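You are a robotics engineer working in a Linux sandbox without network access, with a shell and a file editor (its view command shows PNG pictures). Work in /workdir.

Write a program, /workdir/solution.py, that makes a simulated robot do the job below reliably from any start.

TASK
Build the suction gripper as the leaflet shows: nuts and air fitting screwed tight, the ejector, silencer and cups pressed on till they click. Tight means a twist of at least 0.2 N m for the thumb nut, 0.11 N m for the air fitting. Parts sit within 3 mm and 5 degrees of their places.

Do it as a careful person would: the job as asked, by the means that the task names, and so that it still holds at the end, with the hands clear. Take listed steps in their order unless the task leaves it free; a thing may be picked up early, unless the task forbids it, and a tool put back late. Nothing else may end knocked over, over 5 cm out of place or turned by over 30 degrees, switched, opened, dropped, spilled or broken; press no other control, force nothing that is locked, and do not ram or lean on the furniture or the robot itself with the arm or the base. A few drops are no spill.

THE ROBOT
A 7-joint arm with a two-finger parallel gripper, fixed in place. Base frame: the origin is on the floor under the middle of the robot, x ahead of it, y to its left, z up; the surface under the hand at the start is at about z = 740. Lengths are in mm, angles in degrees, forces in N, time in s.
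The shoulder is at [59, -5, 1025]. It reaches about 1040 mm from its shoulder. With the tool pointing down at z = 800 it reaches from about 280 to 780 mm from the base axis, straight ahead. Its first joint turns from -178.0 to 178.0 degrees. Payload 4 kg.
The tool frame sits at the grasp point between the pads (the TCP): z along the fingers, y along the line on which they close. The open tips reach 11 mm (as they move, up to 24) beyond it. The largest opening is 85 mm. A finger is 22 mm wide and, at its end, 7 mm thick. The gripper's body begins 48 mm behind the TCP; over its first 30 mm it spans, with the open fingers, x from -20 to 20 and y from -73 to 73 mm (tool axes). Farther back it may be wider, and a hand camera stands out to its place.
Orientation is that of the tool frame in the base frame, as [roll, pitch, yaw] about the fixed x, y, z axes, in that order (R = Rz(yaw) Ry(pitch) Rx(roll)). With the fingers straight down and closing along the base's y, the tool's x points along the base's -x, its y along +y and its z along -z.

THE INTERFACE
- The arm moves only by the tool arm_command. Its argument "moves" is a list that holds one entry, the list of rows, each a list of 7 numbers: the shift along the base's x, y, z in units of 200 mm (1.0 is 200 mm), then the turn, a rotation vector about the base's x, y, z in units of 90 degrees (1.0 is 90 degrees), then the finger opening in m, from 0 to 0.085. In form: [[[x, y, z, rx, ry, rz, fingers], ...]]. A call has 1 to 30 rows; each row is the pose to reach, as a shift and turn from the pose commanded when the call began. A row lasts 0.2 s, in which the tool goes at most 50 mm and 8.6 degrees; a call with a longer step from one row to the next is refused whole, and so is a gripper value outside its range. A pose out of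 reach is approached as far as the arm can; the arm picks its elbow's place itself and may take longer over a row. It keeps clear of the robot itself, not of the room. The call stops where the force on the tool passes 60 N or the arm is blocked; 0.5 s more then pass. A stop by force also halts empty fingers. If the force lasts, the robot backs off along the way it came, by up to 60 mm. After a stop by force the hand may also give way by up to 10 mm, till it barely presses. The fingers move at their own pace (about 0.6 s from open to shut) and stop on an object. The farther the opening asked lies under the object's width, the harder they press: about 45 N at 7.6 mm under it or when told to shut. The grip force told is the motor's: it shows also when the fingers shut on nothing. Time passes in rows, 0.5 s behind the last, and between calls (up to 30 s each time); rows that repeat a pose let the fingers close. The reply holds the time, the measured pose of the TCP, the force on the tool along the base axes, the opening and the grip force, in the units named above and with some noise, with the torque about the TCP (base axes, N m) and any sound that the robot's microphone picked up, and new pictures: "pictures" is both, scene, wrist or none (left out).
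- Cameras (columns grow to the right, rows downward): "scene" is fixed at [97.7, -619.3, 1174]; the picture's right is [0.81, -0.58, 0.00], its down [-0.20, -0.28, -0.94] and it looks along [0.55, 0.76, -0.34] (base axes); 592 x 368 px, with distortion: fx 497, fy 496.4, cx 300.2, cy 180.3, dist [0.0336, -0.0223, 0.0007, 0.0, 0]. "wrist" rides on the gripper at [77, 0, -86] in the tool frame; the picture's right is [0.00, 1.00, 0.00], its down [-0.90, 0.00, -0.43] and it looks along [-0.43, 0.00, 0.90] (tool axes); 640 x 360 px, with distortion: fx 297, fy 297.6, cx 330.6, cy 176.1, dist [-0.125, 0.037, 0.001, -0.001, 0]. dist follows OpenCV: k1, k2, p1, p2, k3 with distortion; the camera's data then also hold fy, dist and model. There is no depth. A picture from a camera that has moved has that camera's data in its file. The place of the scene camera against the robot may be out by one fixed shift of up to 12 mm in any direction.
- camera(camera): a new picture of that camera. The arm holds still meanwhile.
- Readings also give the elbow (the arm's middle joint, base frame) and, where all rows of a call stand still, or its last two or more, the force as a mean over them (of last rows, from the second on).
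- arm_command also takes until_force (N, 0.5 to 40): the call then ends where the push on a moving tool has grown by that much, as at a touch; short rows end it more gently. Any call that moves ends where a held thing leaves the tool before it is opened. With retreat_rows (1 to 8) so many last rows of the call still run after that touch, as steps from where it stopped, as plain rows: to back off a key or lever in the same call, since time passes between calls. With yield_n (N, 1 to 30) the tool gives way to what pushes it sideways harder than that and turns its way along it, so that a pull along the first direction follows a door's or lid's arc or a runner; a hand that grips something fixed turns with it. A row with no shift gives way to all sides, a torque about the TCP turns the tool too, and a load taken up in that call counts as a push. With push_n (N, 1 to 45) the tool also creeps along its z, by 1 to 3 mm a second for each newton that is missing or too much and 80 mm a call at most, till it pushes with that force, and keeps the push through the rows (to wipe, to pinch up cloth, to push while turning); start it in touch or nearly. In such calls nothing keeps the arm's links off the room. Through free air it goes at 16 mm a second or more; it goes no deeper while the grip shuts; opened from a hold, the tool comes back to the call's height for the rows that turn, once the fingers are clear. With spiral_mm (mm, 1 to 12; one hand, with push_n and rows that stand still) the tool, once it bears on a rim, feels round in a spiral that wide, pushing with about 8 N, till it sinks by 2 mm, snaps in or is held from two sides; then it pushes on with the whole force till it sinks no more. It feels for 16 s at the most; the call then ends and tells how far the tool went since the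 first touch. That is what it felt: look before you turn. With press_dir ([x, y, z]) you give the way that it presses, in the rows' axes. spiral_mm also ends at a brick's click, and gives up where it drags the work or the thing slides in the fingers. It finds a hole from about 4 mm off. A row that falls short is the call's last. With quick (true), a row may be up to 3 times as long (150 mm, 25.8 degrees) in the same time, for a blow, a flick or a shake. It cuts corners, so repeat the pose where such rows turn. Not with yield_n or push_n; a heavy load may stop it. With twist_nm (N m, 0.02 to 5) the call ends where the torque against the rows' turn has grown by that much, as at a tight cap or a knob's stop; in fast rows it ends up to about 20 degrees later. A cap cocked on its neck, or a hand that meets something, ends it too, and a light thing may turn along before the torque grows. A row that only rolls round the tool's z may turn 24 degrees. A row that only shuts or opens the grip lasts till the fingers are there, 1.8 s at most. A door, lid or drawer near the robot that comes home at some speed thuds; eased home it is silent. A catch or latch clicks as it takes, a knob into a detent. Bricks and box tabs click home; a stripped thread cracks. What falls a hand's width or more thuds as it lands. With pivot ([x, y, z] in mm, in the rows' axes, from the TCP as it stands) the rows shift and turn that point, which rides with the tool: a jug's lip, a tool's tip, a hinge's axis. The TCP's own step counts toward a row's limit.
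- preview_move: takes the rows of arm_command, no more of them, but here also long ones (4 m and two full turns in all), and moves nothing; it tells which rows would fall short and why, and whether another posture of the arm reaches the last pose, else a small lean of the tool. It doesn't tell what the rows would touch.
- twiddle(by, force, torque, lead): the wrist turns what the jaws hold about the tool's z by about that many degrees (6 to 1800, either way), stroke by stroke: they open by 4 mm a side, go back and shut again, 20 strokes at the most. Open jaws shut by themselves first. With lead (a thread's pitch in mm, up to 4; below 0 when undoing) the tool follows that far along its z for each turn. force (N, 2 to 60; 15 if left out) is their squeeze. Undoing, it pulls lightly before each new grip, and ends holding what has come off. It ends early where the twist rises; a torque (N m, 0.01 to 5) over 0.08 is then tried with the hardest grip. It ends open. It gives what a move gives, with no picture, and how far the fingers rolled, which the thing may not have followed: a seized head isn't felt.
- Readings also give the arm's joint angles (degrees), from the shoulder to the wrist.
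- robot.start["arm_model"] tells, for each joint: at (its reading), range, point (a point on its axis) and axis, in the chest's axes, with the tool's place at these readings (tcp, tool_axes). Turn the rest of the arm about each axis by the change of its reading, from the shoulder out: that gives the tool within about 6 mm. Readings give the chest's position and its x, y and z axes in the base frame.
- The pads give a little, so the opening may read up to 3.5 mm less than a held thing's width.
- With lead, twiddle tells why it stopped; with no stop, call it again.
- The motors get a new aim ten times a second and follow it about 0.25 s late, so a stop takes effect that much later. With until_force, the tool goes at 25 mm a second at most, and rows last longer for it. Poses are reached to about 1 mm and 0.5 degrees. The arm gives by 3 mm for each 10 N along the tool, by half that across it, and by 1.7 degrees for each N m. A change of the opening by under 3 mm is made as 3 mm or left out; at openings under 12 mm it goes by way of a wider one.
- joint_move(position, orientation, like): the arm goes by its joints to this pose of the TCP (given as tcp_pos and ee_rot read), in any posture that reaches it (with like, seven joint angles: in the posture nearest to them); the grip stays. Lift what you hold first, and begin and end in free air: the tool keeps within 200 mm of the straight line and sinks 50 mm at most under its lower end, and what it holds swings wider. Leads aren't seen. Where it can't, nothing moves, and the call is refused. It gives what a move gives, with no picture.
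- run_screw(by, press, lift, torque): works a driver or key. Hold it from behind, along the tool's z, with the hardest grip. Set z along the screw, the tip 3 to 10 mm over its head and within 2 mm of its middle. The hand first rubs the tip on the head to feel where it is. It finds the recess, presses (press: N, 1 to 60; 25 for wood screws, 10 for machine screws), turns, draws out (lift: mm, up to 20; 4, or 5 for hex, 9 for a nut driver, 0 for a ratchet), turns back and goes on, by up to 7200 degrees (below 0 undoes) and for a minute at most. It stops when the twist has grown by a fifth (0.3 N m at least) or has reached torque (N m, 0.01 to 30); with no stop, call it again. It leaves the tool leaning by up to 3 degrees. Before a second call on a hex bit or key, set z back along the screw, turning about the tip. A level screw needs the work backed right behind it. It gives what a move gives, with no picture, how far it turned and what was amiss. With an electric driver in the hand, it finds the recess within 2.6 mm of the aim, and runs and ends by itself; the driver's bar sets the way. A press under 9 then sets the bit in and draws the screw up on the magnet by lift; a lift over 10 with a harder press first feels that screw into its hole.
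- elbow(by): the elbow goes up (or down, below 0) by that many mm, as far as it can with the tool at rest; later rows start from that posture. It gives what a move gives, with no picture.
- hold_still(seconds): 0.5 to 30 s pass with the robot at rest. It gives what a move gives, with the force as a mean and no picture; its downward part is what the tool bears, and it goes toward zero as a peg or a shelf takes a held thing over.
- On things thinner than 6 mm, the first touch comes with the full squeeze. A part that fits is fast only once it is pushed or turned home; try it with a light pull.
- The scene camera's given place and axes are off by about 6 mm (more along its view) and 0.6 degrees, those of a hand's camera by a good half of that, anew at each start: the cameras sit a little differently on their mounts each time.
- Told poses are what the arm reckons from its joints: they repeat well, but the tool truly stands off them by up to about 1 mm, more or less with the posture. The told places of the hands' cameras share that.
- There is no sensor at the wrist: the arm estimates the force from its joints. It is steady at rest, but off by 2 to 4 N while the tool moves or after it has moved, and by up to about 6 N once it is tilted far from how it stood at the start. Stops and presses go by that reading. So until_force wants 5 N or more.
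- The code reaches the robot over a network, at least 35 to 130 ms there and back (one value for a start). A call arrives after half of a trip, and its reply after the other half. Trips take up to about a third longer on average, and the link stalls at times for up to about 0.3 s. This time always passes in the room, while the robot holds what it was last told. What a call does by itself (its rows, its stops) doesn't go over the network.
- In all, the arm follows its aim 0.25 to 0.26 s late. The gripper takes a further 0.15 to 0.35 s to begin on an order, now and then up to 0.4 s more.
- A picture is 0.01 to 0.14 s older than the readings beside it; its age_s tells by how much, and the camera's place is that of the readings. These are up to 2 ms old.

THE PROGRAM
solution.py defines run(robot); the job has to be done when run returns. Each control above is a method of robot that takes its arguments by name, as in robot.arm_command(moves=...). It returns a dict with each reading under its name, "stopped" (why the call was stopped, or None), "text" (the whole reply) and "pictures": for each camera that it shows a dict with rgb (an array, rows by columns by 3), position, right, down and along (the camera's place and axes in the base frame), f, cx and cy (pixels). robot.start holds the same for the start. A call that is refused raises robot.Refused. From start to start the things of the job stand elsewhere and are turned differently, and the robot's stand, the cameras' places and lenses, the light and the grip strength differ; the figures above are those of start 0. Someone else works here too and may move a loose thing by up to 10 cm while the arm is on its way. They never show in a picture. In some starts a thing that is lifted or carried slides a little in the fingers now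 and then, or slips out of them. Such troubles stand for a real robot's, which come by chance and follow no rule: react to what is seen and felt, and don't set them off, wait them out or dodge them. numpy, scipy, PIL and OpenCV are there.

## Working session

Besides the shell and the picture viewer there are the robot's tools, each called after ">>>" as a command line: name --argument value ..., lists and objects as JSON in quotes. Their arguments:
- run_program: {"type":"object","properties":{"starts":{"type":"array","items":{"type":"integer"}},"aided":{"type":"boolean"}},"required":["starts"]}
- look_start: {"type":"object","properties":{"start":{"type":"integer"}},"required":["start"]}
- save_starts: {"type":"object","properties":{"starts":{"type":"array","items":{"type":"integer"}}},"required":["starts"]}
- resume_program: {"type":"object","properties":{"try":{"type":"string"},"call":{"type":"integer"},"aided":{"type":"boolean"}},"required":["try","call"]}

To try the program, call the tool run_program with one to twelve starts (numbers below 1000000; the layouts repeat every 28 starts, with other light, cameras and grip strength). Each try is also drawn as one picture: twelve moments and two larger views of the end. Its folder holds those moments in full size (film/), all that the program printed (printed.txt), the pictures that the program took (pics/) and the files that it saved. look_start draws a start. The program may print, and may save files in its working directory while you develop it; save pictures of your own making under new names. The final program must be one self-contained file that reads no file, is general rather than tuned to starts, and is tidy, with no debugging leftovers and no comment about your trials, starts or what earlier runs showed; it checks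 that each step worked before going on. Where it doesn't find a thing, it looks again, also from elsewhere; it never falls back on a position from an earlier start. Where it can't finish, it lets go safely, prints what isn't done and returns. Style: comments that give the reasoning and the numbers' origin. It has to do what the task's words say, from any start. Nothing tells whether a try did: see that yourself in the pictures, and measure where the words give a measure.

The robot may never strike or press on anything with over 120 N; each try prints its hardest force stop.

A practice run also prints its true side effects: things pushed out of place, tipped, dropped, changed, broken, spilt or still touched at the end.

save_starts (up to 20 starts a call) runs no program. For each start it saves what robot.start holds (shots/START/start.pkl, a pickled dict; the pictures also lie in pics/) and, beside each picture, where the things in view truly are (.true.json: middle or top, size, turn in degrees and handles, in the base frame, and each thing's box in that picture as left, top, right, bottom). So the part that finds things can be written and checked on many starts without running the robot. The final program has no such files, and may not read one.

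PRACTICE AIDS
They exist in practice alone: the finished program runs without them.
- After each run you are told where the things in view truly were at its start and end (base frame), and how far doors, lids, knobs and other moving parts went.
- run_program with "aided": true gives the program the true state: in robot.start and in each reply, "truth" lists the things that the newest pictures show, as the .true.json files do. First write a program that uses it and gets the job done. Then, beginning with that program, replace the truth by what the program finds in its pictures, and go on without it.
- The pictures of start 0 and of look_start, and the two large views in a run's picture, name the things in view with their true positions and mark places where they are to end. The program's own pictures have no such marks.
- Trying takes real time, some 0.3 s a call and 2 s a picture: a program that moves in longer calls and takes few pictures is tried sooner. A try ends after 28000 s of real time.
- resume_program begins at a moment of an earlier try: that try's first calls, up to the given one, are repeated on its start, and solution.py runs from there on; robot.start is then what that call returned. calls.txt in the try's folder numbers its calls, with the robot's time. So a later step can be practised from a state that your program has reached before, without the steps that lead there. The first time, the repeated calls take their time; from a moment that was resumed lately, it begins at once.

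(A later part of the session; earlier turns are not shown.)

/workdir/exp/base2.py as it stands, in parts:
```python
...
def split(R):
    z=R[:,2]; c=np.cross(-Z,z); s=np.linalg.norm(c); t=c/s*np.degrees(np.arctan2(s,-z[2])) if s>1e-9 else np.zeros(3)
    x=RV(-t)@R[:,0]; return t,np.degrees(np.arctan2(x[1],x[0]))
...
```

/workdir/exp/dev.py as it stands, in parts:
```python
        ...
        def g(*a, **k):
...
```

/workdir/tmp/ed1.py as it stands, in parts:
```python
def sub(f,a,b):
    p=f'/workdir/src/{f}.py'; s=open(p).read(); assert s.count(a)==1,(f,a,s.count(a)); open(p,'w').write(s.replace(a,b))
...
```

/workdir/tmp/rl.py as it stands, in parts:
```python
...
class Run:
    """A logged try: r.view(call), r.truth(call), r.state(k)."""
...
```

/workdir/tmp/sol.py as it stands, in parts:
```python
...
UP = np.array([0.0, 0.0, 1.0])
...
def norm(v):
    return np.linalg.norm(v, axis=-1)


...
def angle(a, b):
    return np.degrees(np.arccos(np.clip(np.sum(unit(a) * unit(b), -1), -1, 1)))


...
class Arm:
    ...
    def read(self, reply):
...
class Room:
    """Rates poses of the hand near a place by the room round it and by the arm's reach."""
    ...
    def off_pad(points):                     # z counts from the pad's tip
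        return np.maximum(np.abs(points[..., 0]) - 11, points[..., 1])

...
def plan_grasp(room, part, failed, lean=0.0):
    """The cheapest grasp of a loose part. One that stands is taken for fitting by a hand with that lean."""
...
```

```bash
cd /workdir && cat src/10_geometry.py src/20_hand.py src/80_fetch.py
```

```text
"""Builds the suction gripper in the leaflet's order: filters, stems, plate, thumb nuts, air fitting,
ejector, silencer, cups.

The hand camera is calibrated on the manifold, and a survey maps the board, the plate, the small parts
and the larger things round them. Each part is looked at again from close by, stood up on the board if
it lies, taken from above and lowered into its seat with light touches. Threads are turned until the
twist rises, push fits are pressed until they click. A step that fails leads to a new look at the work
and another try.

Lengths are in mm, angles in degrees, forces in N and torques in N m.
"""
from collections import defaultdict
from contextlib import suppress
from functools import cache

import cv2
import numpy as np
from scipy.spatial.transform import Rotation, Slerp

UP = np.array([0.0, 0.0, 1.0])


class Unfinished(Exception):
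    """A step that could not be done."""


class Mishap(Exception):
    """Something that calls for a new look and a new try."""


# ---------------------------------------------------------------- geometry

def unit(v):
    v = np.asarray(v, float)
    return v / np.maximum(np.linalg.norm(v, axis=-1, keepdims=True), 1e-12)


def norm(v):
    return np.linalg.norm(v, axis=-1)


def wrap(degrees):
    return (degrees + 180.0) % 360.0 - 180.0


def angle(a, b):
    return np.degrees(np.arccos(np.clip(np.sum(unit(a) * unit(b), -1), -1, 1)))


def turn(rotvec):
    """Rotation matrix of a rotation vector in degrees."""
    return Rotation.from_rotvec(rotvec, degrees=True).as_matrix()


def turn_vector(matrix):
    return Rotation.from_matrix(matrix).as_rotvec(degrees=True)


def yawed(degrees):
    return turn(np.multiply.outer(degrees, UP))


def heading(degrees):
    a = np.radians(degrees)
    return np.stack([np.cos(a), np.sin(a), 0 * a], -1)


def bearing(v):
    return np.degrees(np.arctan2(v[..., 1], v[..., 0]))


def shortest_turn(a, b):
    """Rotation vector that takes direction a to direction b."""
    return unit(np.cross(a, b)) * angle(a, b)[..., None]


def basis(axis):
    """Two unit vectors across an axis."""
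    helper = np.where(np.abs(axis[..., 2:3]) < 0.7, UP, [1.0, 0.0, 0.0])
    first = unit(np.cross(helper, axis))
    return first, np.cross(axis, first)


def hand_down(yaw, lean=0.0):
    """Fingers down with the camera towards `yaw`; a lean swings the fingers that way."""
    return yawed(yaw) @ turn([0.0, -lean, 0.0]) @ np.diag([1.0, -1.0, -1.0])


def lean_and_yaw(rot):
    """Splits a tool orientation into a lean (rotation vector) of an upright hand and its yaw."""
    lean = shortest_turn(-UP, rot[:, 2])
    return lean, bearing(turn(-lean) @ rot[:, 0])


class Frame:
    """A rigid pose: origin and axes in the base frame."""

    def __init__(self, origin, axes):
        self.origin, self.axes = np.array(origin, float), np.array(axes, float)

    def to_base(self, points):
        return np.asarray(points, float) @ self.axes.T + self.origin

    def to_local(self, points):
        return (np.asarray(points, float) - self.origin) @ self.axes

    def nudged(self, step):
        """Shifted by step[:3] (mm) and turned by step[3:] (degrees), in base axes."""
        return Frame(self.origin + step[:3], turn(step[3:]) @ self.axes)

    def both_ways(self):
        return [self, Frame(self.origin, self.axes @ yawed(180))]

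    def to_local_frame(self, frame):
        return Frame(self.to_local(frame.origin), self.axes.T @ frame.axes)

    def to_base_frame(self, frame):
        return Frame(self.to_base(frame.origin), self.axes @ frame.axes)

    @property
    def yaw(self):
        return bearing(self.axes[:, 0])


# ---------------------------------------------------------------- the hand and the arm

STRETCH = (0.345, 0.988)     # the usable distance from shoulder to wrist, as a share of the straight arm


def tip_reach(opening):
    """How far the finger tips stand beyond the TCP: 11 mm open, 24 mm shut. Each pad swings
    on a 57.5 mm link whose pivot is 5.7 mm off the middle."""
    return np.sqrt(57.5 ** 2 - (opening / 2 - 5.7) ** 2) - 33.2


def hand_boxes(opening):
    """The hand as boxes (x0, x1, y0, y1, z0, z1) in the tool frame, measured in side views."""
    h, t = opening / 2, tip_reach(opening)
    knuckle = max(h + 33, 66)
    finger = [(-11, 11, h, h + 7.5, t - 38, t),                      # pad
              (-10, 10, h + 7, h + 13, t - 38, t - 12),              # its backing
              (-14, 14, h + 2, h + 21, t - 46, t - 37),              # finger joint
              (-15, 15, h + 2, h + 31, t - 58, t - 43),
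              (-20, 20, h + 2, (h + 33 + knuckle) / 2, t - 76, t - 56),
              (-20, 20, 10, knuckle + 2, -100, t - 74)]              # links
    mirrored = [(x0, x1, -y1, -y0, z0, z1) for x0, x1, y0, y1, z0, z1 in finger]
    return np.array(finger + mirrored + [
        (-20, 20, -38, 38, -100, -48),                               # palm
        (-39, 39, -39, 39, -250, -94),                               # motor
        (-50, 50, -50, 50, -360, -250),                              # wrist
        (-60, -36, -20, 20, -125, -76),                              # box opposite the camera
        (38, 102, -24, 24, -128, -88), (78, 100, -24, 24, -90, -80),  # camera and its bracket
        (36, 82, -45, 45, -178, -136)], float)                       # the arm's vision module


def box_corners(box):
    return np.array([(x, y, z) for x in box[:2] for y in box[2:4] for z in box[4:]])


def hand_points(opening, spacing=1.0):
    """Points on the faces of the hand's boxes, closest at the finger tips."""
    points = []
    for box in hand_boxes(opening):
        gap = spacing * np.interp(tip_reach(opening) - box[5], [0, 100, 250], [4, 11, 25])
        lines = [np.linspace(a, b, int((b - a) / gap) + 2) for a, b in box.reshape(3, 2)]
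        block = np.stack(np.meshgrid(*lines), -1).reshape(-1, 3)
        on_face = (block == box[::2]).any(1) | (block == box[1::2]).any(1)
        points.append(block[on_face & ((block[:, 2] > -180) | (box[5] < -180))])
    return np.vstack(points)


class Arm:
    """The robot's calls, in absolute poses."""

    def __init__(self, robot):
        self.robot, self.clicks = robot, 0
        self.read(robot.start)
        self.aim = self.tool
        self.opening = min(85.0, self.width)     # what the rows ask of the fingers; 0 is the full grip
        model = robot.start["arm_model"]
        joints = np.array(model["point"]) + robot.start["chest position"]
        self.shoulder = np.array([joints[0, 0], joints[0, 1], joints[1, 2]])
        self.upper_arm = norm(joints[3] - joints[1])
        self.forearm = norm(joints[5] - joints[3])
        self.hand = norm(self.pos - joints[5])

    def read(self, reply):
        self.reply = reply
        self.pos = np.array(reply["tcp_pos"], float)
        self.rot = Rotation.from_euler("xyz", reply["ee_rot"], degrees=True).as_matrix()
        self.width = reply["grip_width"]
        self.force = np.array(reply.get("mean force", reply["wrist_force"]), float)
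        self.clicks += any(sound in str(reply.get("heard")) for sound in ("snap", "click"))
        self.joints = np.array(reply["joint angles"], float)
        self.fell_short = any(key.startswith("out of reach") for key in reply)
        self.stopped = reply["stopped"] or ("a pose is out of reach" if self.fell_short else None)

    def call(self, control, **arguments):
        try:
            self.read(getattr(self.robot, control)(**arguments))
        except self.robot.Refused as refusal:
            raise Mishap(f"the robot refused a call: {refusal}") from refusal
        self.aim = self.tool

    def unwind(self, pos, rot):
        """Goes by the joints to a pose in the posture that all the planning counts on: the arm in
        one upright plane with the elbow on top."""
        self.call("joint_move", position=pos.tolist(),
                  orientation=Rotation.from_matrix(rot).as_euler("xyz", degrees=True).tolist(),
                  like=[float(bearing(pos - self.shoulder)), 20, 0, 90, 0, 60, 0])

    def posture(self, pos, rot):
        """With the elbow up: the arm's stretch (1 is straight), the wrist's bend and the last
        joint's angle. Takes arrays of poses."""
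        reach = pos - self.hand * rot[..., 2] - self.shoulder
        stretch = norm(reach) / (self.upper_arm + self.forearm)
        along = unit(reach)
        span = np.minimum(stretch, 0.999)[..., None] * (self.upper_arm + self.forearm)
        run = (self.upper_arm ** 2 - self.forearm ** 2 + span ** 2) / (2 * span)
        rise = np.sqrt(np.maximum(self.upper_arm ** 2 - run ** 2, 0))
        forearm = unit((span - run) * along - rise * unit(UP - along[..., 2:] * along))
        hinge = np.cross(forearm, rot[..., 2])
        side = np.where(np.sum(hinge * np.cross(UP, along), -1) < 0, -1.0, 1.0)
        hinge = hinge * side[..., None]
        roll = np.arctan2(np.sum(hinge * rot[..., 0], -1), -np.sum(hinge * rot[..., 1], -1))
        return stretch, side * angle(forearm, rot[..., 2]), np.degrees(roll)

    def reaches(self, pos, rot):
        """Whether poses lie well inside the ranges of the elbow and the two last joints, which end
        at a stretch of 0.33, at a bend of 117 degrees and at a roll of 175."""
        stretch, bend, roll = self.posture(pos, rot)
        return (stretch > STRETCH[0]) & (stretch < STRETCH[1]) & (bend > 12) & (bend < 112) & (np.abs(roll) < 158)

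    def follow(self, poses, rest=1, picture=False, **options):
        """Runs through the poses, one row each, and rests for some rows on the last one. A call takes
        30 rows and under half a turn. Returns False where the robot stopped on the way."""
        poses = poses + [poses[-1]] * rest
        while poses:
            aim, rows = self.aim, []
            while poses and len(rows) < 30 and norm(turn_vector(poses[0][1] @ aim.axes.T)) < 165:
                last = Frame(*poses.pop(0))
                rows.append([*(last.origin - aim.origin) / 200, *turn_vector(last.axes @ aim.axes.T) / 90,
                             self.opening / 1000])
            self.call("arm_command", moves=[np.array(rows).tolist()],
                      pictures="wrist" if picture and not poses else "none", **options)
            if self.stopped:
                if "on the row's line" in self.stopped:
                    way = unit(last.origin - aim.origin)
                    self.keep_aim(Frame(aim.origin + way * (way @ (self.pos - aim.origin)), last.axes))
                return False
            self.keep_aim(last)
        return True

    def keep_aim(self, aim):
        """Rows count from the commanded pose, round which the tool scatters by 0.4 mm. Answering
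        that scatter in full would double it, so only a quarter of each miss is taken over."""
        miss = np.concatenate([self.pos - aim.origin, turn_vector(self.rot @ aim.axes.T)])
        if norm(miss) < 2.5:
            self.aim = aim.nudged(miss / 4)

    def line(self, pos, rot=None, step=45.0, **options):
        """A straight move in rows of at most `step` mm and 8 degrees."""
        aim = self.aim
        shift = np.asarray(pos, float) - aim.origin
        twist = np.zeros(3) if rot is None else turn_vector(rot @ aim.axes.T)
        count = max(1, int(np.ceil(max(norm(shift) / step, norm(twist) / 8))))
        return self.follow([(aim.origin + shift * k / count, turn(twist * k / count) @ aim.axes)
                            for k in range(1, count + 1)], **options)

    def shift(self, by, **options):
        return self.line(self.aim.origin + by, **options)

    def route(self, end_pos, end_rot):
        """The level stretch of a way to a pose. It swings round the shoulder, so that the wrist
        never comes nearer than at the ends, and the hand turns the way that keeps the last joint
        inside its range."""
        ends = []
        for pos, rot in ((self.pos, self.rot), (end_pos, end_rot)):
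            side = bearing(pos - self.shoulder)
            lean, yaw = lean_and_yaw(yawed(-side) @ rot)
            ends.append(np.array([side, norm((pos - self.shoulder)[:2]), pos[2], *lean, yaw]))
        roll = self.joints[6]
        roll += wrap(self.posture(self.pos, self.rot)[2] - roll)
        wanted = self.posture(end_pos, end_rot)[2] - roll
        ends[1][6] = ends[0][6] + wanted + wrap(ends[1][6] - ends[0][6] - wanted)
        side, radius, height, *lean, yaw = np.linspace(*ends, 25).T
        pos = self.shoulder * [1, 1, 0] + radius[:, None] * heading(side) + height[:, None] * UP
        return pos, yawed(side) @ turn(np.column_stack(lean)) @ hand_down(yaw)

    def within_reach(self, pos, rot):
        """Poses drawn towards the shoulder or away from it as far as the elbow needs."""
        reach = pos - self.hand * rot[..., 2] - self.shoulder
        spans = np.array(STRETCH)[:, None] * (self.upper_arm + self.forearm)
        nearest, farthest = np.sqrt(np.maximum(spans ** 2 - reach[:, 2] ** 2, 0))
        level = reach * [1, 1, 0]
        return pos + unit(level) * (np.clip(norm(level), nearest, farthest) - norm(level))[:, None]

    def along(self, lines, **options):
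        """Runs along lines of poses in rows that are as long as allowed (50 mm, 8.6 degrees).
        Where one line meets the next it rests for a row, so as not to cut the corner."""
        poses = [(self.aim.origin, self.aim.axes)]
        for pos, rot in lines:
            pos, rot = np.vstack([poses[-1][0], pos]), Rotation.from_matrix([poses[-1][1], *rot])
            rows = np.maximum(norm(np.diff(pos, axis=0)) / 42, np.degrees((rot[1:] * rot[:-1].inv()).magnitude()) / 8)
            time = np.concatenate([[0], np.cumsum(rows + 1e-6)])
            if time[-1] > 0.01:
                ticks = np.linspace(0, time[-1], int(time[-1]) + 2)
                places = np.column_stack([np.interp(ticks, time, p) for p in pos.T])
                poses += zip(places, Slerp(time, rot)(ticks).as_matrix())
        return self.follow(poses[2:] or poses, **options)

    def set_fingers(self, opening, **options):
        self.opening = opening
        return self.shift(0, rest=0, **options)

    @property
    def tool(self):
        return Frame(self.pos, self.rot)


# ---------------------------------------------------------------- getting a part into the hand

class Fetcher(Rover):
    """Finds parts, stands them up where needed, and takes them upright."""

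    def __init__(self, robot):
        super().__init__(robot)
        self.held = self.grasp = None        # the part in the hand, in tool axes, and its grasp
        self.squash = 0.0

    def inspect(self, place, distance=170):
        """Looks at the parts round a place from three sides."""
        views = self.look_round(place, distance)
        self.bench.find_parts(views, place, 0.42 * distance, sure=45 if distance < 200 else 0)

    def plan(self, part, failed=(), lean=0.0, without=()):
        room = Room(self.arm, self.bench, part.centre, leave_out=(part, *without), wary=bool(failed))
        return plan_grasp(room, part, failed, lean)

    def choose(self, kind, failed):
        """The part of a kind to take next: one that lies on the work, else the easiest. Doubtful
        finds and parts that have been tried come last."""
        bench = self.bench

        def cost(part):
            grasp = self.plan(part, failed)
            return ((grasp.cost if grasp else 99) + 30 * ramp(part.score, 0.27, 0.2)
                    - 60 * (bench.over_manifold(part.centre) and part.score > 0.27)
                    + 8 * sum(norm(tried.pos - part.centre) < 50 for tried in failed))

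        for search in [*SEARCHES, None]:
            if bench.loose_parts(kind):
                return min(bench.loose_parts(kind), key=cost)
            if search:
                bench.find_parts(self.survey(*search), bench.board.frame.origin, 600)
        raise Unfinished(f"no {kind.name} was found")

    def in_the_way(self, part, grasp):
        """A neighbour that leaves no good grasp of a part, and the grasp to move that one with."""
        cost = grasp.cost if grasp else np.inf
        for other in self.bench.loose:
            if cost > 26 and other is not part and other.distance(part.centre) < 60:
                freed, moving = self.plan(part, without=(other,)), self.plan(other)
                if freed and moving and max(freed.cost, moving.cost) < cost - 10:
                    return other, moving
        return None

    def fetch(self, kind, lean, upside_down=False):
        """Ends with a part upright in a hand that has this lean. With `upside_down`, the first one
        that seems to stand upright is not trusted to."""
        bench, failed, place = self.bench, [], None
        for _ in range(24):
            if place is None:
                place = self.choose(kind, failed).centre
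            self.inspect(place)
            near = [part for part in bench.loose_parts(kind) if norm(part.centre - place) < 45]
            if not near:                     # moved by someone, or rolled away
                self.inspect(place, 330)     # takes in 14 cm round the place
                place = None
                continue
            part = min(near, key=lambda part: norm(part.centre - place))
            if upside_down and part.stands:
                part.axis, upside_down = -UP, False
            grasp = self.plan(part, failed, lean)
            taken, grasp = self.in_the_way(part, grasp) or (part, grasp)
            if grasp is None:
                raise Unfinished(f"there is no room to take the {kind.name}")
            try:
                self.take(taken, grasp)
            except Mishap:
                failed.append(grasp)
                self.recover()
                place = None if len(failed) % 3 == 0 else part.centre
                continue
            # What lay on the manifold may have sunk into a bore, so it is seen anew on the board.
            if taken is part and grasp.purpose == FIT and not bench.over_manifold(part.centre):
                return
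            try:
                place = self.put_down()
            except Mishap:
                place = self.recover()
            place = place if taken is part else part.centre
        raise Unfinished(f"the {kind.name} could not be taken")

    def approach(self, grasp):
        """To a grasp, feeling its way from where the hand comes near anything."""
        arm, pos, rot, way = self.arm, grasp.pos, grasp.rot, ways_in(grasp.rot)
        self.grasp, arm.opening = grasp, grasp.opening
        room, points = Room(arm, self.bench, pos, cell=3), pos + hand_points(grasp.opening, 1.5) @ rot.T
        back = next((back for back in range(20, 80, 10) if room.is_clear(points + back * way)), 80)
        self.go(arm.within_reach(pos[None] + back * way, rot[None])[0], rot)
        if arm.line(pos + 6 * way, rot, step=4, rest=1, until_force=9):
            arm.line(pos, rot, step=2, rest=2, until_force=8)
        if norm(arm.pos - pos) > 2.5:
            raise Mishap("the hand met something")

    def shut(self, squash=0.0):
        self.squash = squash
        self.arm.set_fingers(0)
        self.check_grip()

    def check_grip(self):
        """The pads give a little and a cup a lot; the sizes are known to 2 mm."""
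        if not -2.5 - self.squash < self.arm.width - self.grasp.width < 2:
            raise Mishap("the fingers do not hold what they should")

    def take(self, part, grasp):
        """Grips a part, works out how it sits in the hand, and lifts it."""
        arm = self.arm
        self.approach(grasp)
        held = part.to_local(arm.tool)
        self.shut(part.kind.squash)
        self.bench.loose.remove(part)
        by_ends = abs(held.axis[1]) > 0.7
        held.centre[1], held.axis = 0, unit(held.axis * ([0, 1, 0] if by_ends else [1, 0, 1]))   # the pads centre it
        held.centre[2] += tip_reach(arm.width) - tip_reach(grasp.width)   # and carry it along
        if part.kind.either_end and held.axis[2] > 0:
            held.axis = -held.axis
        if not self.bench.over_manifold(part.centre):
            arm.shift(12 * UP, step=6)
        elif not arm.shift(12 * UP, step=1.5, until_force=7):
            raise Mishap("the part sits fast")
        self.held, self.load = held, held.surface(4)
        self.leave_edge()
        self.check_grip()

    def leave_edge(self):
        """The bench ends 5 cm in front of the board, and a round part that falls can roll farther than
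        that. So one that was taken there goes over the board before it goes up, if the way is clear."""
        arm, board, rot = self.arm, self.bench.board, self.arm.aim.axes
        inside = board.frame.to_local(self.held.to_base(arm.aim).centre)[0] + board.half[0]
        places = arm.aim.origin + 6 * UP + np.outer(np.arange(0, 55 - inside, 10), board.frame.axes[:, 0])
        if len(places) > 2:
            points = places[:, None] + np.vstack([hand_points(arm.width, 1.5), self.load]) @ rot.T
            clear = np.logical_and.accumulate((self.surroundings().rise(points, 9) < -3) & arm.reaches(places, rot))
            if clear[:3].all():
                arm.follow([(place, rot) for place in places[clear]])

    def carry(self, pos, rot, **options):
        self.go(pos, rot, **options)
        self.check_grip()

    def put_down(self, doubt=0.0):
        """Stands or lays the held part on a free spot; it may hang lower than reckoned by `doubt`.
        Returns where it is."""
        arm, held, grasp = self.arm, self.held, self.grasp
        goal = plan_put_down(arm, self.bench, held, grasp)
        self.go(goal.pos + (10 + doubt) * UP, goal.rot, rest=2)
        arm.line(goal.pos - (0 if grasp.drop else 4) * UP, goal.rot, step=1.5, rest=2, until_force=6)
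        if arm.width < 3:
            raise Mishap("the part has slipped out")
        part = held.to_base(arm.tool)
        self.release(goal.opening)
        self.bench.loose.append(part)
        return part.centre

    def release(self, opening, rise=30, **options):
        arm = self.arm
        self.held, self.grasp, self.load = None, None, np.zeros((0, 3))
        if opening != arm.opening:
            arm.set_fingers(opening)
        arm.shift(rise * ways_in(arm.rot), step=15, **options)

    def recover(self):
        """Empties the hand after a mishap, and returns the place where the part may be."""
        arm = self.arm
        arm.shift(0, rest=3)                 # fingers that have lost their part take a moment to meet
        if self.held is not None and arm.width > 3:
            self.load = np.vstack([self.load, self.load - 20 * arm.rot[2]])
            with suppress(Mishap):
                arm.shift(25 * UP, step=5)
                return self.put_down(20)
        place = np.array([*arm.pos[:2], self.bench.level + 20])
        self.release(arm.opening or max(self.grasp.opening if self.grasp else 0, arm.width + 8))
        return place
```

```bash
cd /workdir && cat src/90_build.py; cat tmp/mc2.py; cat tmp/rl.py
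```

```text
# ---------------------------------------------------------------- building the gripper

HANDLE = 12.0        # the width of the plate's handle


def next_tap(taps):
    """Where to try next for a part that bore on its seat's rim at these offsets from the mouth.
    The seat is likely within 1.2 mm of where it was seen, not within 0.7 mm of a spot that was
    tried, and on the side where the part sank deepest into the chamfer."""
    spots = level_grid((0, 0), (3.3, 3.3), 0.3, 0).reshape(-1, 3)
    gaps, heights = norm((spots[:, None] - taps)[..., :2]), taps[:, 2]
    return spots[np.argmin(0.35 * norm(spots) ** 2 + 3 * np.exp(-(gaps / 0.7) ** 2).sum(1)
                           - 1.5 * np.minimum(gaps, 3) @ (heights - heights.mean()))]


class Builder(Fetcher):
    """Works through the leaflet. After any mishap it empties the hand, looks the work over and goes
    on with the first step that is not done."""

    def __init__(self, robot):
        super().__init__(robot)
        self.troubled = self.checked = self.plate_lost = False
        self.pulls = 0
        self.tries = defaultdict(int)        # by purpose: how often each pose of the hand was tried

    def pick(self, purpose, costs):
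        """The index of the cheapest pose. Each one gets dearer with use, so a new try differs."""
        index = np.argmin(np.minimum(costs, 300) + 3 * self.tries[purpose])
        self.tries[purpose] += np.arange(len(costs)) == index
        return index

    def next_step(self):
        """The method to call next and its arguments, or None when the work is done and checked."""
        bench = self.bench
        if bench.clutter is None:
            return self.take_stock,
        if self.troubled:
            return self.clear_up,
        seat = next((seat for seat in SEATS if seat not in bench.mounted), None)
        if seat is None:
            return None if self.checked else (self.audit,)
        if seat.kind not in (FILTER, STEM):
            if not bench.clamped:
                return self.fit_plate,
            if self.pulls < 3 and self.stretch(bench.manifold.frame, SEATS) > 0.98:
                return self.draw_near,
        return self.fit, seat

    def build(self):
        for _ in range(70):                  # a job without mishaps takes 20 steps
            step = self.next_step()
            if step is None:
                return
            self.checked = False
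            try:
                step[0](*step[1:])
            except Mishap as mishap:
                print(f"Mishap: {mishap}")
                self.troubled = self.bench.clutter is not None
        raise Unfinished("there were too many mishaps")

    def clear_up(self):
        """Empties the hand and finds out how things stand after a mishap."""
        bench = self.bench
        place = self.recover()
        if self.plate_lost:
            self.find_plate()
            off = norm(bench.plate.frame.origin - bench.plate_home().origin)
            bench.clamped = off < 2.5 and angle(bench.plate.frame.axes[:, 2], UP) < 1.5
            self.plate_lost = False
        self.audit()
        self.inspect(place, 330)
        self.troubled = False

    def audit(self):
        """Looks the work over from three sides and corrects the record of what is fitted."""
        bench = self.bench
        for distance in (250, 340, 420):
            views = self.look_round(bench.manifold.at((0, 0), 15), distance)
            if bench.find_manifold(views) or bench.search_manifold(views):
                break
        else:
            raise Unfinished("the manifold is no longer found")
        record, found = list(bench.mounted), bench.find_parts(views, bench.manifold.frame.origin, 0.5 * distance)
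        for index, seat in reversed(list(enumerate(SEATS))):
            if (any(later.place == seat.place and later in bench.mounted for later in SEATS[index + 1:])
                    or seat.kind in (FILTER, STEM) and bench.over_manifold(bench.plate.frame.origin)):
                continue                     # hidden under a later part or the plate
            mouth = bench.manifold.at(seat.place, seat.mouth)
            seen = np.nan_to_num([seat.part(bench.manifold).showing(view) for view in views])
            there = seen.max() > 0.15 and all(part.distance(mouth) > 4 for part in found if part.kind is seat.kind)
            if seat in bench.mounted and not there:
                bench.mounted.remove(seat)
            elif seat.kind is FILTER and seat not in bench.mounted and there and np.median(seen) > 0.15:
                bench.mounted.append(seat)   # it slipped out right over its bore
        if bench.mounted != record:
            bench.follow_manifold()
            bench.find_parts(views, bench.manifold.frame.origin, 0.5 * distance)
        self.checked = True

    def stretch(self, manifold, seats):
        """How straight the arm has to be to hold an upright hand over these seats."""
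        places = manifold.to_base([[*seat.place, seat.mouth + 45] for seat in seats])
        return self.arm.posture(places, hand_down(np.zeros(len(places))))[0].max()

    # ------------------------------------------------------------ the small parts

    def fit(self, seat):
        """Fetches a part, fits it, and checks in a picture that it stayed in its seat."""
        bench = self.bench
        # What is only set into its bore can be set in by a leaning hand, which reaches 80 mm farther.
        far = seat.kind in (FILTER, STEM) and self.stretch(bench.manifold.frame, [seat]) > 0.98
        # From above, a nut looks much the same with its collar up, but then its thread does not take. So
        # after two misses it is laid on its side, where the collar shows well.
        self.fetch(seat.kind, 15.0 if far else 0.0, seat.kind is NUT and np.sum(self.tries[seat]) % 3 == 2)
        clicks = self.arm.clicks
        mouth, rot = self.hover(seat)
        # Push fits have little play, but a firmer touch lets their chamfers guide them.
        self.enter(mouth, rot, seat.entry, 12 if seat.clicks else 6, seat.bottoms)
        if seat.thread:
            self.screw(seat, mouth)
        if seat.clicks:
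            self.press(seat, mouth, clicks)
        self.release(max(self.grasp.opening, self.arm.opening), 45, rest=2, picture=True)
        bench.mounted.append(seat)
        bench.follow_manifold()
        part, view = bench.fitted[-1], self.view()
        # A filter that is stuck in the mouth of its bore shows 20 mm higher.
        stuck = seat.kind is FILTER and Part(FILTER, part.centre + 20 * UP, UP).showing(view) > 0.7
        if stuck or not part.showing(view) > 0.25:
            self.audit()

    def hover(self, seat):
        """Carries the held part over its seat and looks where that is now. Returns the hand's pose
        at which the part is at the seat's mouth."""
        arm, bench, foot = self.arm, self.bench, self.held.at(0)
        rot = turns_that_align(self.held.axis, UP, heading(np.arange(0, 360, 15)))
        pos = bench.manifold.at(seat.place, seat.home if seat.bottoms else seat.mouth - seat.entry[1]) - rot @ foot
        room = Room(arm, bench, pos[0])
        cramped = 99 + np.minimum(room.reach_cost(pos, rot), 99)     # still better than out of reach
        cost = np.minimum(room.cost(pos, rot, self.grasp.width, self.grasp.opening), cramped)
        rot = rot[self.pick(seat, cost + 0.004 * norm(turn_vector(rot @ arm.rot.T)))]
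        self.carry(bench.manifold.at(seat.place, seat.mouth + 10) - rot @ foot, rot, rest=3, picture=True)
        # Little of the manifold shows from here, so the touch has the last word.
        if not bench.find_manifold([self.view()], [arm.tool.to_base(self.load)], least=0.4):
            raise Mishap("the manifold is not where it was")
        return bench.manifold.at(seat.place, seat.mouth) - rot @ foot, rot

    def enter(self, mouth, rot, entry, force=6, bottoms=True):
        """Lowers what is held at one spot after another round a pose, until it gets as deep under
        it as `entry` says. What `bottoms` there is sent deeper, so that its stop is felt."""
        arm, aim, taps, clicks = self.arm, mouth, [], self.arm.clicks
        for _ in range(18):
            arm.line([*aim[:2], arm.aim.origin[2]], rot)
            arm.line(aim - (entry[1] + 2 if bottoms else entry[1] - 0.5) * UP, rot, step=1.3, rest=2, until_force=force)
            self.check_grip()
            if arm.clicks > clicks:          # a push fit may go home at a touch
                return
            depth = mouth[2] - arm.pos[2]
            if arm.fell_short or depth < -4 or (bottoms and depth > entry[1]):
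                break
            if depth > entry[0]:
                return
            taps.append(arm.pos - mouth)
            aim = mouth + next_tap(np.array(taps))
            arm.line([*arm.aim.origin[:2], max(mouth[2], arm.pos[2]) + 3], step=6)
        raise Mishap("the part does not find its seat")

    def screw(self, seat, mouth):
        """Turns the part until the twist rises. It is home only if that takes about the turns that
        the thread is long. The hand drifts during the strokes, so it is set back between calls."""
        arm = self.arm
        pitch, tight = seat.thread
        start, turned, stalls = arm.aim.origin, 0.0, 0
        needed = 360 * (seat.mouth - seat.home - 2) / pitch
        self.held, self.load = None, np.zeros((0, 3))
        while turned < 1.5 * needed + 900 and stalls < 3:
            # The arm's reading of the twist scatters by 0.05 N m, so it asks for well over what is
            # tight; for less only where the thread must have ended and the pads slip.
            arm.call("twiddle", by=750, torque=tight + (0.12 if turned < needed + 500 else 0.05), lead=pitch)
            arm.opening, reason = arm.width, arm.stopped or ""
            turned += arm.reply.get("fingers rolled", 0)
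            if "torque asked" in reason and turned > 0.7 * needed:
                return
            stalls += bool(reason) or arm.reply.get("fingers rolled", 0) < 30
            arm.line([*start[:2], max(start[2] - pitch * turned / 360, mouth[2] - seat.mouth + seat.home)])
        if "torque asked" in reason:         # cocked on its thread: take it off again
            arm.call("twiddle", by=-min(turned + 360, 1800), lead=-pitch)
            arm.opening = 0.0
        raise Mishap("the thread does not take")

    def press(self, seat, mouth, clicks):
        """Pushes ever harder until the part clicks. Beyond 34 N it would slide in the fingers."""
        arm = self.arm
        for force in (14, 18, 22, 26, 30, 34):
            if arm.clicks == clicks:
                arm.shift(0, rest=10, push_n=force)
                self.check_grip()
        arm.shift(0, rest=6, push_n=2)
        home = abs(mouth[2] - arm.pos[2] - (seat.mouth - seat.home)) < 3
        if arm.clicks == clicks and (arm.shift(4 * UP, step=0.7, rest=2, until_force=6) or not home):
            raise Mishap("the part does not click")

    # ------------------------------------------------------------ the plate

    def find_plate(self):
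        """Looks at the plate from close by, and searches ever wider if it is not where it was."""
        bench, plate = self.bench, self.bench.plate
        heights = bench.level + np.array([20, 60, 100])       # on the board, on the manifold, on the stems
        for search in ["nearby", *SEARCHES, None]:
            views = [self.look(plate.frame.origin, (side, -48, 200)) for side in (-76, 76)]
            before = plate.frame
            if plate.fit(views, (5, 5, 5, 10, 10, 5), (7, 5, 3, 2, 1.2)) > 0.6:
                return
            plate.frame = before
            if search == "nearby":
                plate.locate(self.look_round(before.origin, 380), before.origin, (240, 240), heights, PLATE_DOUBT)
            elif search:
                plate.locate(self.survey(*search), bench.board.frame.origin, (360, 480), heights, PLATE_DOUBT)
        raise Unfinished("the plate was not found")

    def grip_handle(self):
        """Takes the handle by its long sides. The hand may slant along it, where the arm's reach or
        the room needs that at the plate or over the manifold."""
        arm, bench = self.arm, self.bench
        slants = np.repeat([0, -10, 10, -20, 20], 2)
        holds = hand_down(np.resize([0.0, 180.0], len(slants)), 0.0) @ turn(np.outer(slants, [0, 1, 0]))
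        grips = np.outer(4 + 11 * np.abs(holds[:, 0, 2]), UP) - tip_reach(HANDLE) * holds[:, :, 2]

        def costs(frame):
            room = Room(arm, bench, frame.origin, leave_out=(bench.plate,))
            return room.cost(frame.to_base(grips), frame.axes @ holds, HANDLE, HANDLE + 12)

        plate, home = bench.plate.frame, bench.plate_home()
        there = np.minimum(np.minimum(*map(costs, home.both_ways())), 99)
        k = self.pick(bench.plate, costs(plate) + there + 0.2 * np.abs(slants))
        self.approach(Grasp(plate.to_base(grips[k]), plate.axes @ holds[k], HANDLE, HANDLE + 14, 0))
        self.shut()

    def fit_plate(self):
        """Carries the plate by its handle onto the stems."""
        arm, bench, plate = self.arm, self.bench, self.bench.plate
        self.find_plate()
        self.grip_handle()
        taken_at, held = arm.aim, arm.tool.to_local_frame(plate.frame)
        faces = np.vstack([level_grid((0, 0), plate.half, 4, height).reshape(-1, 3) for height in (0, -6)])
        self.load, plate.frame = held.to_base(faces), Frame(np.zeros(3), np.eye(3))      # off the map
        try:
            arm.shift(15 * UP, step=6)
            self.lay_plate(held)
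        except Mishap:
            if arm.width > 3:                # still in the hand: back to where it lay
                with suppress(Mishap):
                    arm.line([*arm.aim.origin[:2], max(arm.pos[2], bench.manifold.frame.origin[2] + 100)], step=5)
                    self.go(taken_at.origin + 25 * UP, taken_at.axes)
                    arm.line(taken_at.origin, step=2.5, until_force=7)
            plate.frame, self.plate_lost = arm.tool.to_base_frame(held), True
            raise
        bench.clamped = True
        bench.follow_manifold()
        self.release(HANDLE + 12, 60)

    def lay_plate(self, held):
        """Brings the plate over the stems' tips, looks at it and the manifold in one picture, and
        lowers it until it lies on the stems' flanges."""
        arm, bench = self.arm, self.bench
        manifold, in_hand = bench.manifold, new_plate()

        def hand_poses(height):
            axes = np.array([way.axes for way in manifold.frame.both_ways()]) @ held.axes.T
            return manifold.at(PLATE_PLACE, height) - axes @ held.origin, axes

        pos, rot = hand_poses(64)            # its underside is then 10 mm over the tips
        way = Room(arm, bench, pos[0]).reach_cost(pos, rot).argmin()
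        self.carry(pos[way], rot[way], rest=3, picture=True)
        view = self.view()
        in_hand.frame = arm.tool.to_base_frame(held)
        if (in_hand.fit([view], (3, 3, 0.3, 1, 1, 2)) < 0.45
                or not bench.find_manifold([view], in_hand.bodies(), least=0.4)):
            raise Mishap("the plate or the manifold is not where it should be")
        # One picture tells the plate's place and yaw in the hand well, but not its tilt.
        held = arm.tool.to_local_frame(Frame(in_hand.frame.origin, yawed(in_hand.frame.yaw)))
        pos, rot = hand_poses(PLATE_HOME[2])
        self.enter(pos[way] + 47 * UP, rot[way], (45, 50))     # 47 mm up, it is just over the tips

    def draw_near(self):
        """Screwing and pressing need an upright hand. Where that does not reach all seats, the manifold
        is drawn nearer by the plate's handle, as little as will do and where there is room."""
        arm, bench = self.arm, self.bench
        self.pulls += 1
        before = bench.manifold.frame
        relief = Relief(bench, before.origin, (260, 260), 2, bench.loose, [bench.board])
        flat = np.abs(relief.heights - bench.board.frame.origin[2]) < 1.5
        space = 2 * cv2.distanceTransform(flat.astype(np.uint8), cv2.DIST_L2, 5)
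        base = level_grid((0, 0), bench.manifold.half + 1, 8, 0).reshape(-1, 3)

        def cost(step):
            gaps = np.hstack([space[relief.cells(before.nudged(share * step).to_base(base))] for share in (0.6, 1)])
            stretch = self.stretch(before.nudged(step), SEATS)
            return (norm(step) / 10 + 15 * ramp(gaps.min(), 12, 0) + 0.3 * np.sum(ramp(gaps, 25, 0) ** 2)
                    + 6 * ramp(stretch, 0.955, 0.978) + 400 * ramp(stretch, 0.978, 1.1))

        after = before.nudged(min((np.array([x, y, 0, 0, 0, yaw]) for x in range(-112, 1, 7) for y in range(-49, 50, 7)
                                   for yaw in range(-24, 25, 12)), key=cost))
        self.grip_handle()
        goal, held = after.to_base_frame(before.to_local_frame(arm.aim)), arm.tool.to_local_frame(before)
        arm.line(goal.origin, goal.axes, step=2.5, rest=2, until_force=25)
        after = arm.tool.to_base_frame(held)
        bench.manifold.frame = Frame([*after.origin[:2], before.origin[2]], yawed(after.yaw))
        bench.follow_manifold()
        self.release(HANDLE + 12, 60)
        self.audit()


def run(robot):
    builder = Builder(robot)
    try:
        builder.build()
        print("The suction gripper is built.")
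    except Exception as trouble:             # whatever the cause, it reports, lets go and returns
        bench = builder.bench
        left = [seat.kind.name for seat in SEATS if seat not in bench.mounted] + ["plate"] * (not bench.clamped)
        print(f"Not finished: {trouble}. Not fitted: {', '.join(left) or 'nothing'}.")
    finally:
        with suppress(Mishap):
            if builder.grasp:
                builder.recover()
            builder.go_home()
# Monte Carlo: parts in the gap between board and bin; tries until a grasp is really free
import os
os.environ['OMP_NUM_THREADS']=os.environ['OPENBLAS_NUM_THREADS']='1'
from rl import *
from multiprocessing import Pool
cv2.setNumThreads(1)
def in_bin(b,P,m=0):
    L=b.board.frame.to_local(P); d=norm(np.maximum(np.stack([27+15-L[...,0],355+15-L[...,1]],-1),0))-15
    return (d<m)&(L[...,2]<52+m+np.clip(-d-15,0,40))
def verdict(b,p,g):
    pts=g.pos+hand_points(g.opening,0.7)@g.rot.T; way=ways_in(g.rot)
    if any(in_bin(b,pts+k*way).any() for k in range(0,81,8)): return 'bin'
    S=(p.surface(0.7)-g.pos)@g.rot; t=tip_reach(g.width)
    w=2*np.abs(S[(np.abs(S[:,0])<11)&(S[:,2]<t),1]).max()
    if w>g.width+2 and abs(p.axis@g.rot[:,1])<0.7: return 'wide'
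    return 'ok'
def room(arm,b,p,failed):
    import inspect
    if 'wary' in inspect.signature(Room.__init__).parameters: return Room(arm,b,p.centre,leave_out=(p,),wary=bool(failed))
    return Room(arm,b,p.centre,leave_out=(p,))
def job(i):
    rng=np.random.default_rng(i); name=['026_start228','026_start229','026_start233','026_start208','026_start207'][i%5]
    r=Run(name,1); b=r.bench; F=b.board.frame; kind=[STEM,STEM,STEM,FILTER,NUT][i//5%5]
    while True:
        if kind is STEM: axis=unit(heading(rng.uniform(0,360))-0.162*UP); z=8.9
        elif kind is NUT: axis=UP; z=7
        else: axis,z=(UP,6.8) if rng.random()<.5 else (heading(rng.uniform(0,360)),7.6)
        p=Part(kind,F.to_base([rng.uniform(10,165),rng.uniform(310,360),z-10]),axis,0.4); S=p.surface(2)
        if not in_bin(b,S,0.5).any() and F.to_local(S)[:,1].min()>310.3: break
    if i==0: p=Part(STEM,[667,513.5,748.6],[-83,-54,-16],0.4)
    b.loose=[p]; failed=[]; out=[]
    for k in range(20):
        g=plan_grasp(room(r.arm,b,p,failed),p,failed)
        if g is None: out.append('none'); break
        out.append(verdict(b,p,g))
        if out[-1]=='ok': break
        failed.append(g)
    return i,name[-3:],kind.name,F.to_local(p.centre).round()[:2],round(bearing(p.axis)),out,None if g is None else (round(g.cost),g.purpose)
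if __name__=='__main__':
    with Pool(2) as P: res=P.map(job,range(int(sys.argv[1])),1)
    for x in res:
        if len(x[5])>3 or x[5][-1]!="ok": print(*x[:5],len(x[5]),x[5][-1],x[6])
    print('first',sum(x[5]==['ok'] for x in res),'in3',sum('ok' in x[5][:3] for x in res),'never',sum('ok' not in x[5] for x in res),'of',len(res),'touches',sum(x[5].count('bin') for x in res),'wide',sum(x[5].count('wide') for x in res))
from lib import *
from pv import files
import json
_d=open('/workdir/exp/dev.py').read(); exec(_d[_d.index('def dump_state'):_d.index('def run(')])
class Run:
    """A logged try: r.view(call), r.truth(call), r.state(k)."""
    def __init__(s,name,state=None):
        s.dir=glob.glob(f'/workdir/runs/{name}')[0]; s.F=files(name); s.log={l[0]:l for l in pickle.load(open(s.dir+'/log.pkl','rb'))}
        ks=sorted(int(f.split('_')[-1][:-4]) for f in glob.glob(s.dir+'/state_*.pkl')); s.ks=ks; s.state(state or ks[0])
    def state(s,k):
        st=pickle.load(open(f'{s.dir}/state_{k}.pkl','rb'))[1]
        s.camera=Camera.__new__(Camera); s.camera.focal,s.camera.middle,s.camera.dist=st['lens']; s.bench=Bench(); load_state(s,st)
        s.arm=Arm.__new__(Arm); s.arm.shoulder,s.arm.upper_arm,s.arm.forearm,s.arm.hand=st['geo']; s.arm.pos=np.array([500,0,900.]); s.arm.rot=hand_down(0.)
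    def view(s,n):
        o=s.log[n][3]; return View(s.camera,cv2.imread(s.F[n])[:,:,::-1],tool_of(o),max(1,o['grip_width']))
    def truth(s,n,name=''): return [t for t in s.log[n][3].get('truth',[]) if name in t['name']]
```

```bash
cd /workdir/tmp && cat lib.py ed1.py; python3 - <<'E'
from ed1 import sub
sub('65_plan','''    # That shape is mapped at its foot, and the bin's rim stands out 12 mm farther. Each try that
    # has failed makes it more `wary` of them.
''','''    # That shape is mapped at its foot, and the bin's rim stands out 12 mm farther. So a hand that
    # is `wary`, after a grasp has failed, pays five times as much for coming near it.
''')
sub('65_plan','leave_out=(), wary=0):','leave_out=(), wary=False):')
sub('65_plan','''    radius = np.max([np.max(radii * np.sqrt(1 - share ** 2) * (off_pad(line + share * radii[:, None] * across) < 1.5), 1)
                     for share in (-0.7, -0.4, 0, 0.4, 0.7)], 0)
''','''    radius = np.max([radii * np.sqrt(1 - share ** 2) * (off_pad(line + share * radii[:, None] * across) < 1.5)
                     for share in (-0.7, -0.4, 0, 0.4, 0.7)], (0, 2))
''')
E
awk 'length>120 {print FILENAME": "FNR}' ../src/*.py; ls ../runs | awk -F_ '{print $1}' | uniq -c | tail -8; ls ../runs | grep -E '^02[4-6]' | tr '\n' ' '
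```

```text
import sys,glob,pickle,os,time
os.system("rm -f /workdir/tmp/a.png")
src=''.join(open(f).read() for f in sorted(glob.glob('/workdir/src/*.py')))
open('/workdir/tmp/sol.py','w').write(src)
from sol import *
np.set_printoptions(suppress=True,precision=2,linewidth=200,legacy='1.25')
def tool_of(o): return Frame(o['tcp_pos'],Rotation.from_euler('xyz',o['ee_rot'],degrees=True).as_matrix())
def load_log(path):
    log=pickle.load(open(glob.glob(f'/workdir/runs/{path}/log.pkl')[0],'rb'))
    st=log[0][1]; cam=Camera(st['pictures']['wrist'],tool_of(st)); V=[]; truth={}
    for tag,o in log:
        if 'wrist' in o.get('pictures',{}):
            v=View(cam,o['pictures']['wrist']['rgb'],tool_of(o),max(1,o['grip_width'])); v.tag=tag; v.truth=o.get('truth') or []; V.append(v)
            for th in v.truth:
                k=[k for k in truth if k[0]==th['name'] and norm(np.array(k[1])-th['centre'])<8]
                if k: del truth[k[0]]
                truth[(th['name'],tuple(th['centre']))]=th
    return log,V,cam,list(truth.values())
def show(ims,cols,sc=1,out='/workdir/tmp/a.png'):
    ims=[cv2.resize(np.ascontiguousarray(i),None,fx=sc,fy=sc,interpolation=cv2.INTER_AREA if sc<1 else cv2.INTER_CUBIC) for i in ims]
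    h=max(i.shape[0] for i in ims); w=max(i.shape[1] for i in ims)
    ims=[cv2.copyMakeBorder(i,0,h-i.shape[0],0,w-i.shape[1],0) for i in ims]
    while len(ims)%cols: ims.append(ims[0]*0)
    cv2.imwrite(out,np.vstack([np.hstack(ims[i:i+cols]) for i in range(0,len(ims),cols)])[:,:,::-1])
KN={'bronze filter':'FILTER','cup stem':'STEM','thumb nut':'NUT','air fitting':'FITTING','ejector cartridge':'EJECTOR','silencer':'SILENCER','suction cup':'CUP'}
def kind_of(t): return globals().get(KN.get(t['name'],''))
def crop(v,part,size=200,half=40,txt='',maps=False,dots=True):
    c=part.centre; p=v.project(c); s=size/2/(297/v.eye.to_local(c)[2]*half)
    A=np.array([[s,0,size/2-p[0]*s],[0,s,size/2-p[1]*s]])
    im=cv2.warpAffine(v.rgb if not maps else np.dstack([(v.maps(part.kind.colour)[...,0]*255).astype('u1')]*3),A,(size,size),flags=cv2.INTER_CUBIC)
    k=part.kind; k.evidence(v,c[None],part.axis[None],1)
    cam=v.eye; cl=cam.to_local(c); a=part.axis@cam.axes; ac=unit(np.cross(a,cl)); F=np.stack([ac,np.cross(a,ac),a]); i=int(round(angle(a,-cl)/10))
    for q,sh in zip(v.camera.pixels(k.contours[0][i]@F+cl),k.contours[2][i]):
        if dots: cv2.circle(im,tuple(np.round((A@[*q,1])*4).astype(int)),4,[(255,0,255),(255,0,0),(0,255,255)][int(sh)],-1,cv2.LINE_AA,2)
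    cv2.putText(im,txt,(2,12),0,0.42,(255,255,0)); return im
def ortho(V,g):
    best=np.full(g.shape[:2],-9.); im=np.zeros(g.shape[:2]+(3,),'u1')
    for v in V:
        px=v.project(g); w=np.where(v.sees(g),-norm(v.eye.origin-g)/1000,-9); m=w>best; im[m]=sample(v.rgb,px)[m]; best=np.maximum(best,w)
    return np.ascontiguousarray(im[::-1,::-1])
class FakeRobot:
    """Kinematics-free stand-in: replays pictures in order."""
    class Refused(Exception): pass
    def __init__(s,log): s.start=log[0][1]; s.pics=[o for t,o in log[1:] if o.get('pictures')]; s.last=s.start
    def arm_command(s,moves,pictures='none',**k):
        rows=np.array(moves[0]); d=np.diff(np.vstack([np.zeros(7),rows]),axis=0); R=Rotation.from_rotvec(np.vstack([np.zeros(3),rows[:,3:6]*90]),degrees=True)
        assert norm(d[:,:3]).max()*200<=50 and np.degrees((R[1:]*R[:-1].inv()).magnitude()).max()<=8.6 and len(rows)<=30
        if pictures!='none': s.last=s.pics.pop(0)
        else:
            t=tool_of(s.last); s.last=dict(s.last,tcp_pos=t.origin+rows[-1,:3]*200,ee_rot=Rotation.from_matrix(R[-1].as_matrix()@t.axes).as_euler('xyz',degrees=True))
        return s.last
def sub(f,a,b):
    p=f'/workdir/src/{f}.py'; s=open(p).read(); assert s.count(a)==1,(f,a,s.count(a)); open(p,'w').write(s.replace(a,b))
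if __name__=='__main__':
    sub('50_part','''NUT = Kind("thumb nut", "gold", 9, [(0, 13.5), (14, 13.5)], grips=(5.5, 7), holes=[(0, 4), (14, 4)],
           either_end=True, may_drop=6)''','''NUT = Kind("thumb nut", "gold", 9, [(0, 7.5), (4.5, 7.5), (4.5, 13.8), (14, 13.8)], grips=(5.5, 7),
           holes=[(0, 4.6), (14, 4.1)], may_drop=6)''')
     12 019
     12 020
     12 021
     12 022
      1 023
     12 024
     12 025
     12 026
024_start168 024_start169 024_start171 024_start174 024_start175 024_start181 024_start184 024_start186 024_start190 024_start192 024_start194 024_start203 025_start196 025_start197 025_start199 025_start206 025_start207 025_start208 025_start209 025_start211 025_start213 025_start218 025_start220 025_start223 026_start148 026_start207 026_start208 026_start226 026_start228 026_start229 026_start233 026_start238 026_start243 026_start244 026_start245 026_start247 
```

```bash
cd /workdir/tmp && cat > reg.py <<'E'
import os
os.environ['OMP_NUM_THREADS']=os.environ['OPENBLAS_NUM_THREADS']='1'
from rl import *
import sol
from multiprocessing import Pool
cv2.setNumThreads(1)
O=dict(vars(sol)); exec(open('src_026/65_plan.py').read(),O)
def job(name):
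    r=Run(name,1); b=r.bench; out=[]
    for p in b.loose:
        t0=time.time(); a=O['plan_grasp'](O['Room'](r.arm,b,p.centre,leave_out=(p,)),p,[]); t1=time.time()
        n=plan_grasp(Room(r.arm,b,p.centre,leave_out=(p,)),p,[]); t2=time.time()
        same=a is not None and n is not None and norm(a.pos-n.pos)<0.01 and np.abs(a.rot-n.rot).max()<1e-3 and a.width==n.width
        f=lambda g:None if g is None else (round(g.cost,1),int(g.purpose),float(g.width),round(float(angle(g.rot[:,2],-UP))),round(float(g.drop),1))
        out.append((name[-3:],p.kind.name,bool(p.stands),same,f(a),f(n),t1-t0,t2-t1))
    return out
if __name__=='__main__':
    names=sorted(os.path.basename(d) for d in glob.glob('/workdir/runs/02[456]_*')); seen={}
    for n in names: seen[int(n.split('start')[1])%28]=n
    print(sorted(seen))
    with Pool(2) as P: res=sum(P.map(job,list(seen.values()),1),[])
    for x in res:
        if not x[3]: print(*x[:6])
    print(len(res),sum(x[3] for x in res),np.mean([x[6] for x in res]),np.mean([x[7] for x in res]))
E
timeout 550 python3 reg.py
```

```text
[0, 1, 2, 3, 4, 5, 6, 7, 8, 9, 10, 11, 12, 13, 14, 15, 16, 17, 18, 19, 20, 21, 22, 23, 24, 26, 27]
197 stem True False (12.2, 1, 12.0, 20, 0.0) (12.2, 1, 12.0, 20, 0.0)
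174 stem False False (24.9, 2, 12.0, 22, 0.0) (26.2, 2, 12.0, 22, 0.0)
203 stem True False (12.2, 1, 12.0, 20, 0.0) (12.2, 1, 12.0, 20, 0.0)
209 stem True False (12.2, 1, 12.0, 20, 0.0) (12.2, 1, 12.0, 20, 0.0)
184 stem True False (12.2, 1, 12.0, 20, 0.0) (12.2, 1, 12.0, 20, 0.0)
184 stem True False (12.2, 1, 12.0, 20, 0.0) (12.2, 1, 12.0, 20, 0.0)
186 stem True False (12.2, 1, 12.0, 20, 0.0) (12.2, 1, 12.0, 20, 0.0)
218 stem True False (12.2, 1, 12.0, 20, 0.0) (12.2, 1, 12.0, 10, 0.0)
207 stem True False (12.2, 1, 12.0, 20, 0.0) (12.2, 1, 12.0, 20, 0.0)
208 air fitting False False (35.2, 2, 32.0, 0, 0.0) (33.1, 2, 32.0, 0, 0.0)
208 stem False False (25.8, 2, 12.0, 40, 0.0) (26.5, 2, 12.0, 15, 0.0)
226 stem False False (14.1, 1, 12.0, 40, 0.0) (14.3, 1, 12.0, 40, 0.0)
228 stem True False (12.2, 1, 12.0, 20, 0.0) (12.2, 1, 12.0, 20, 0.0)
229 stem True False (12.2, 1, 12.0, 20, 0.0) (12.2, 1, 12.0, 20, 0.0)
233 stem False False (13.5, 1, 12.0, 12, 0.0) (13.5, 1, 12.0, 12, 0.0)
238 stem False False (24.8, 2, 12.0, 19, 0.0) (25.1, 2, 12.0, 29, 0.0)
243 ejector False False (32.7, 2, 18.0, 19, 0.0) (32.8, 1, 22.0, 26, 0.0)
244 stem False False (13.3, 1, 12.0, 1, 0.0) (13.7, 1, 12.0, 9, 0.0)
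245 air fitting False False (37.4, 2, 32.0, 10, 0.0) (35.9, 2, 32.0, 10, 0.0)
247 stem True False (12.2, 1, 12.0, 20, 0.0) (12.2, 1, 12.0, 20, 0.0)
459 439 0.5940947657317118 0.6421686044705459
```

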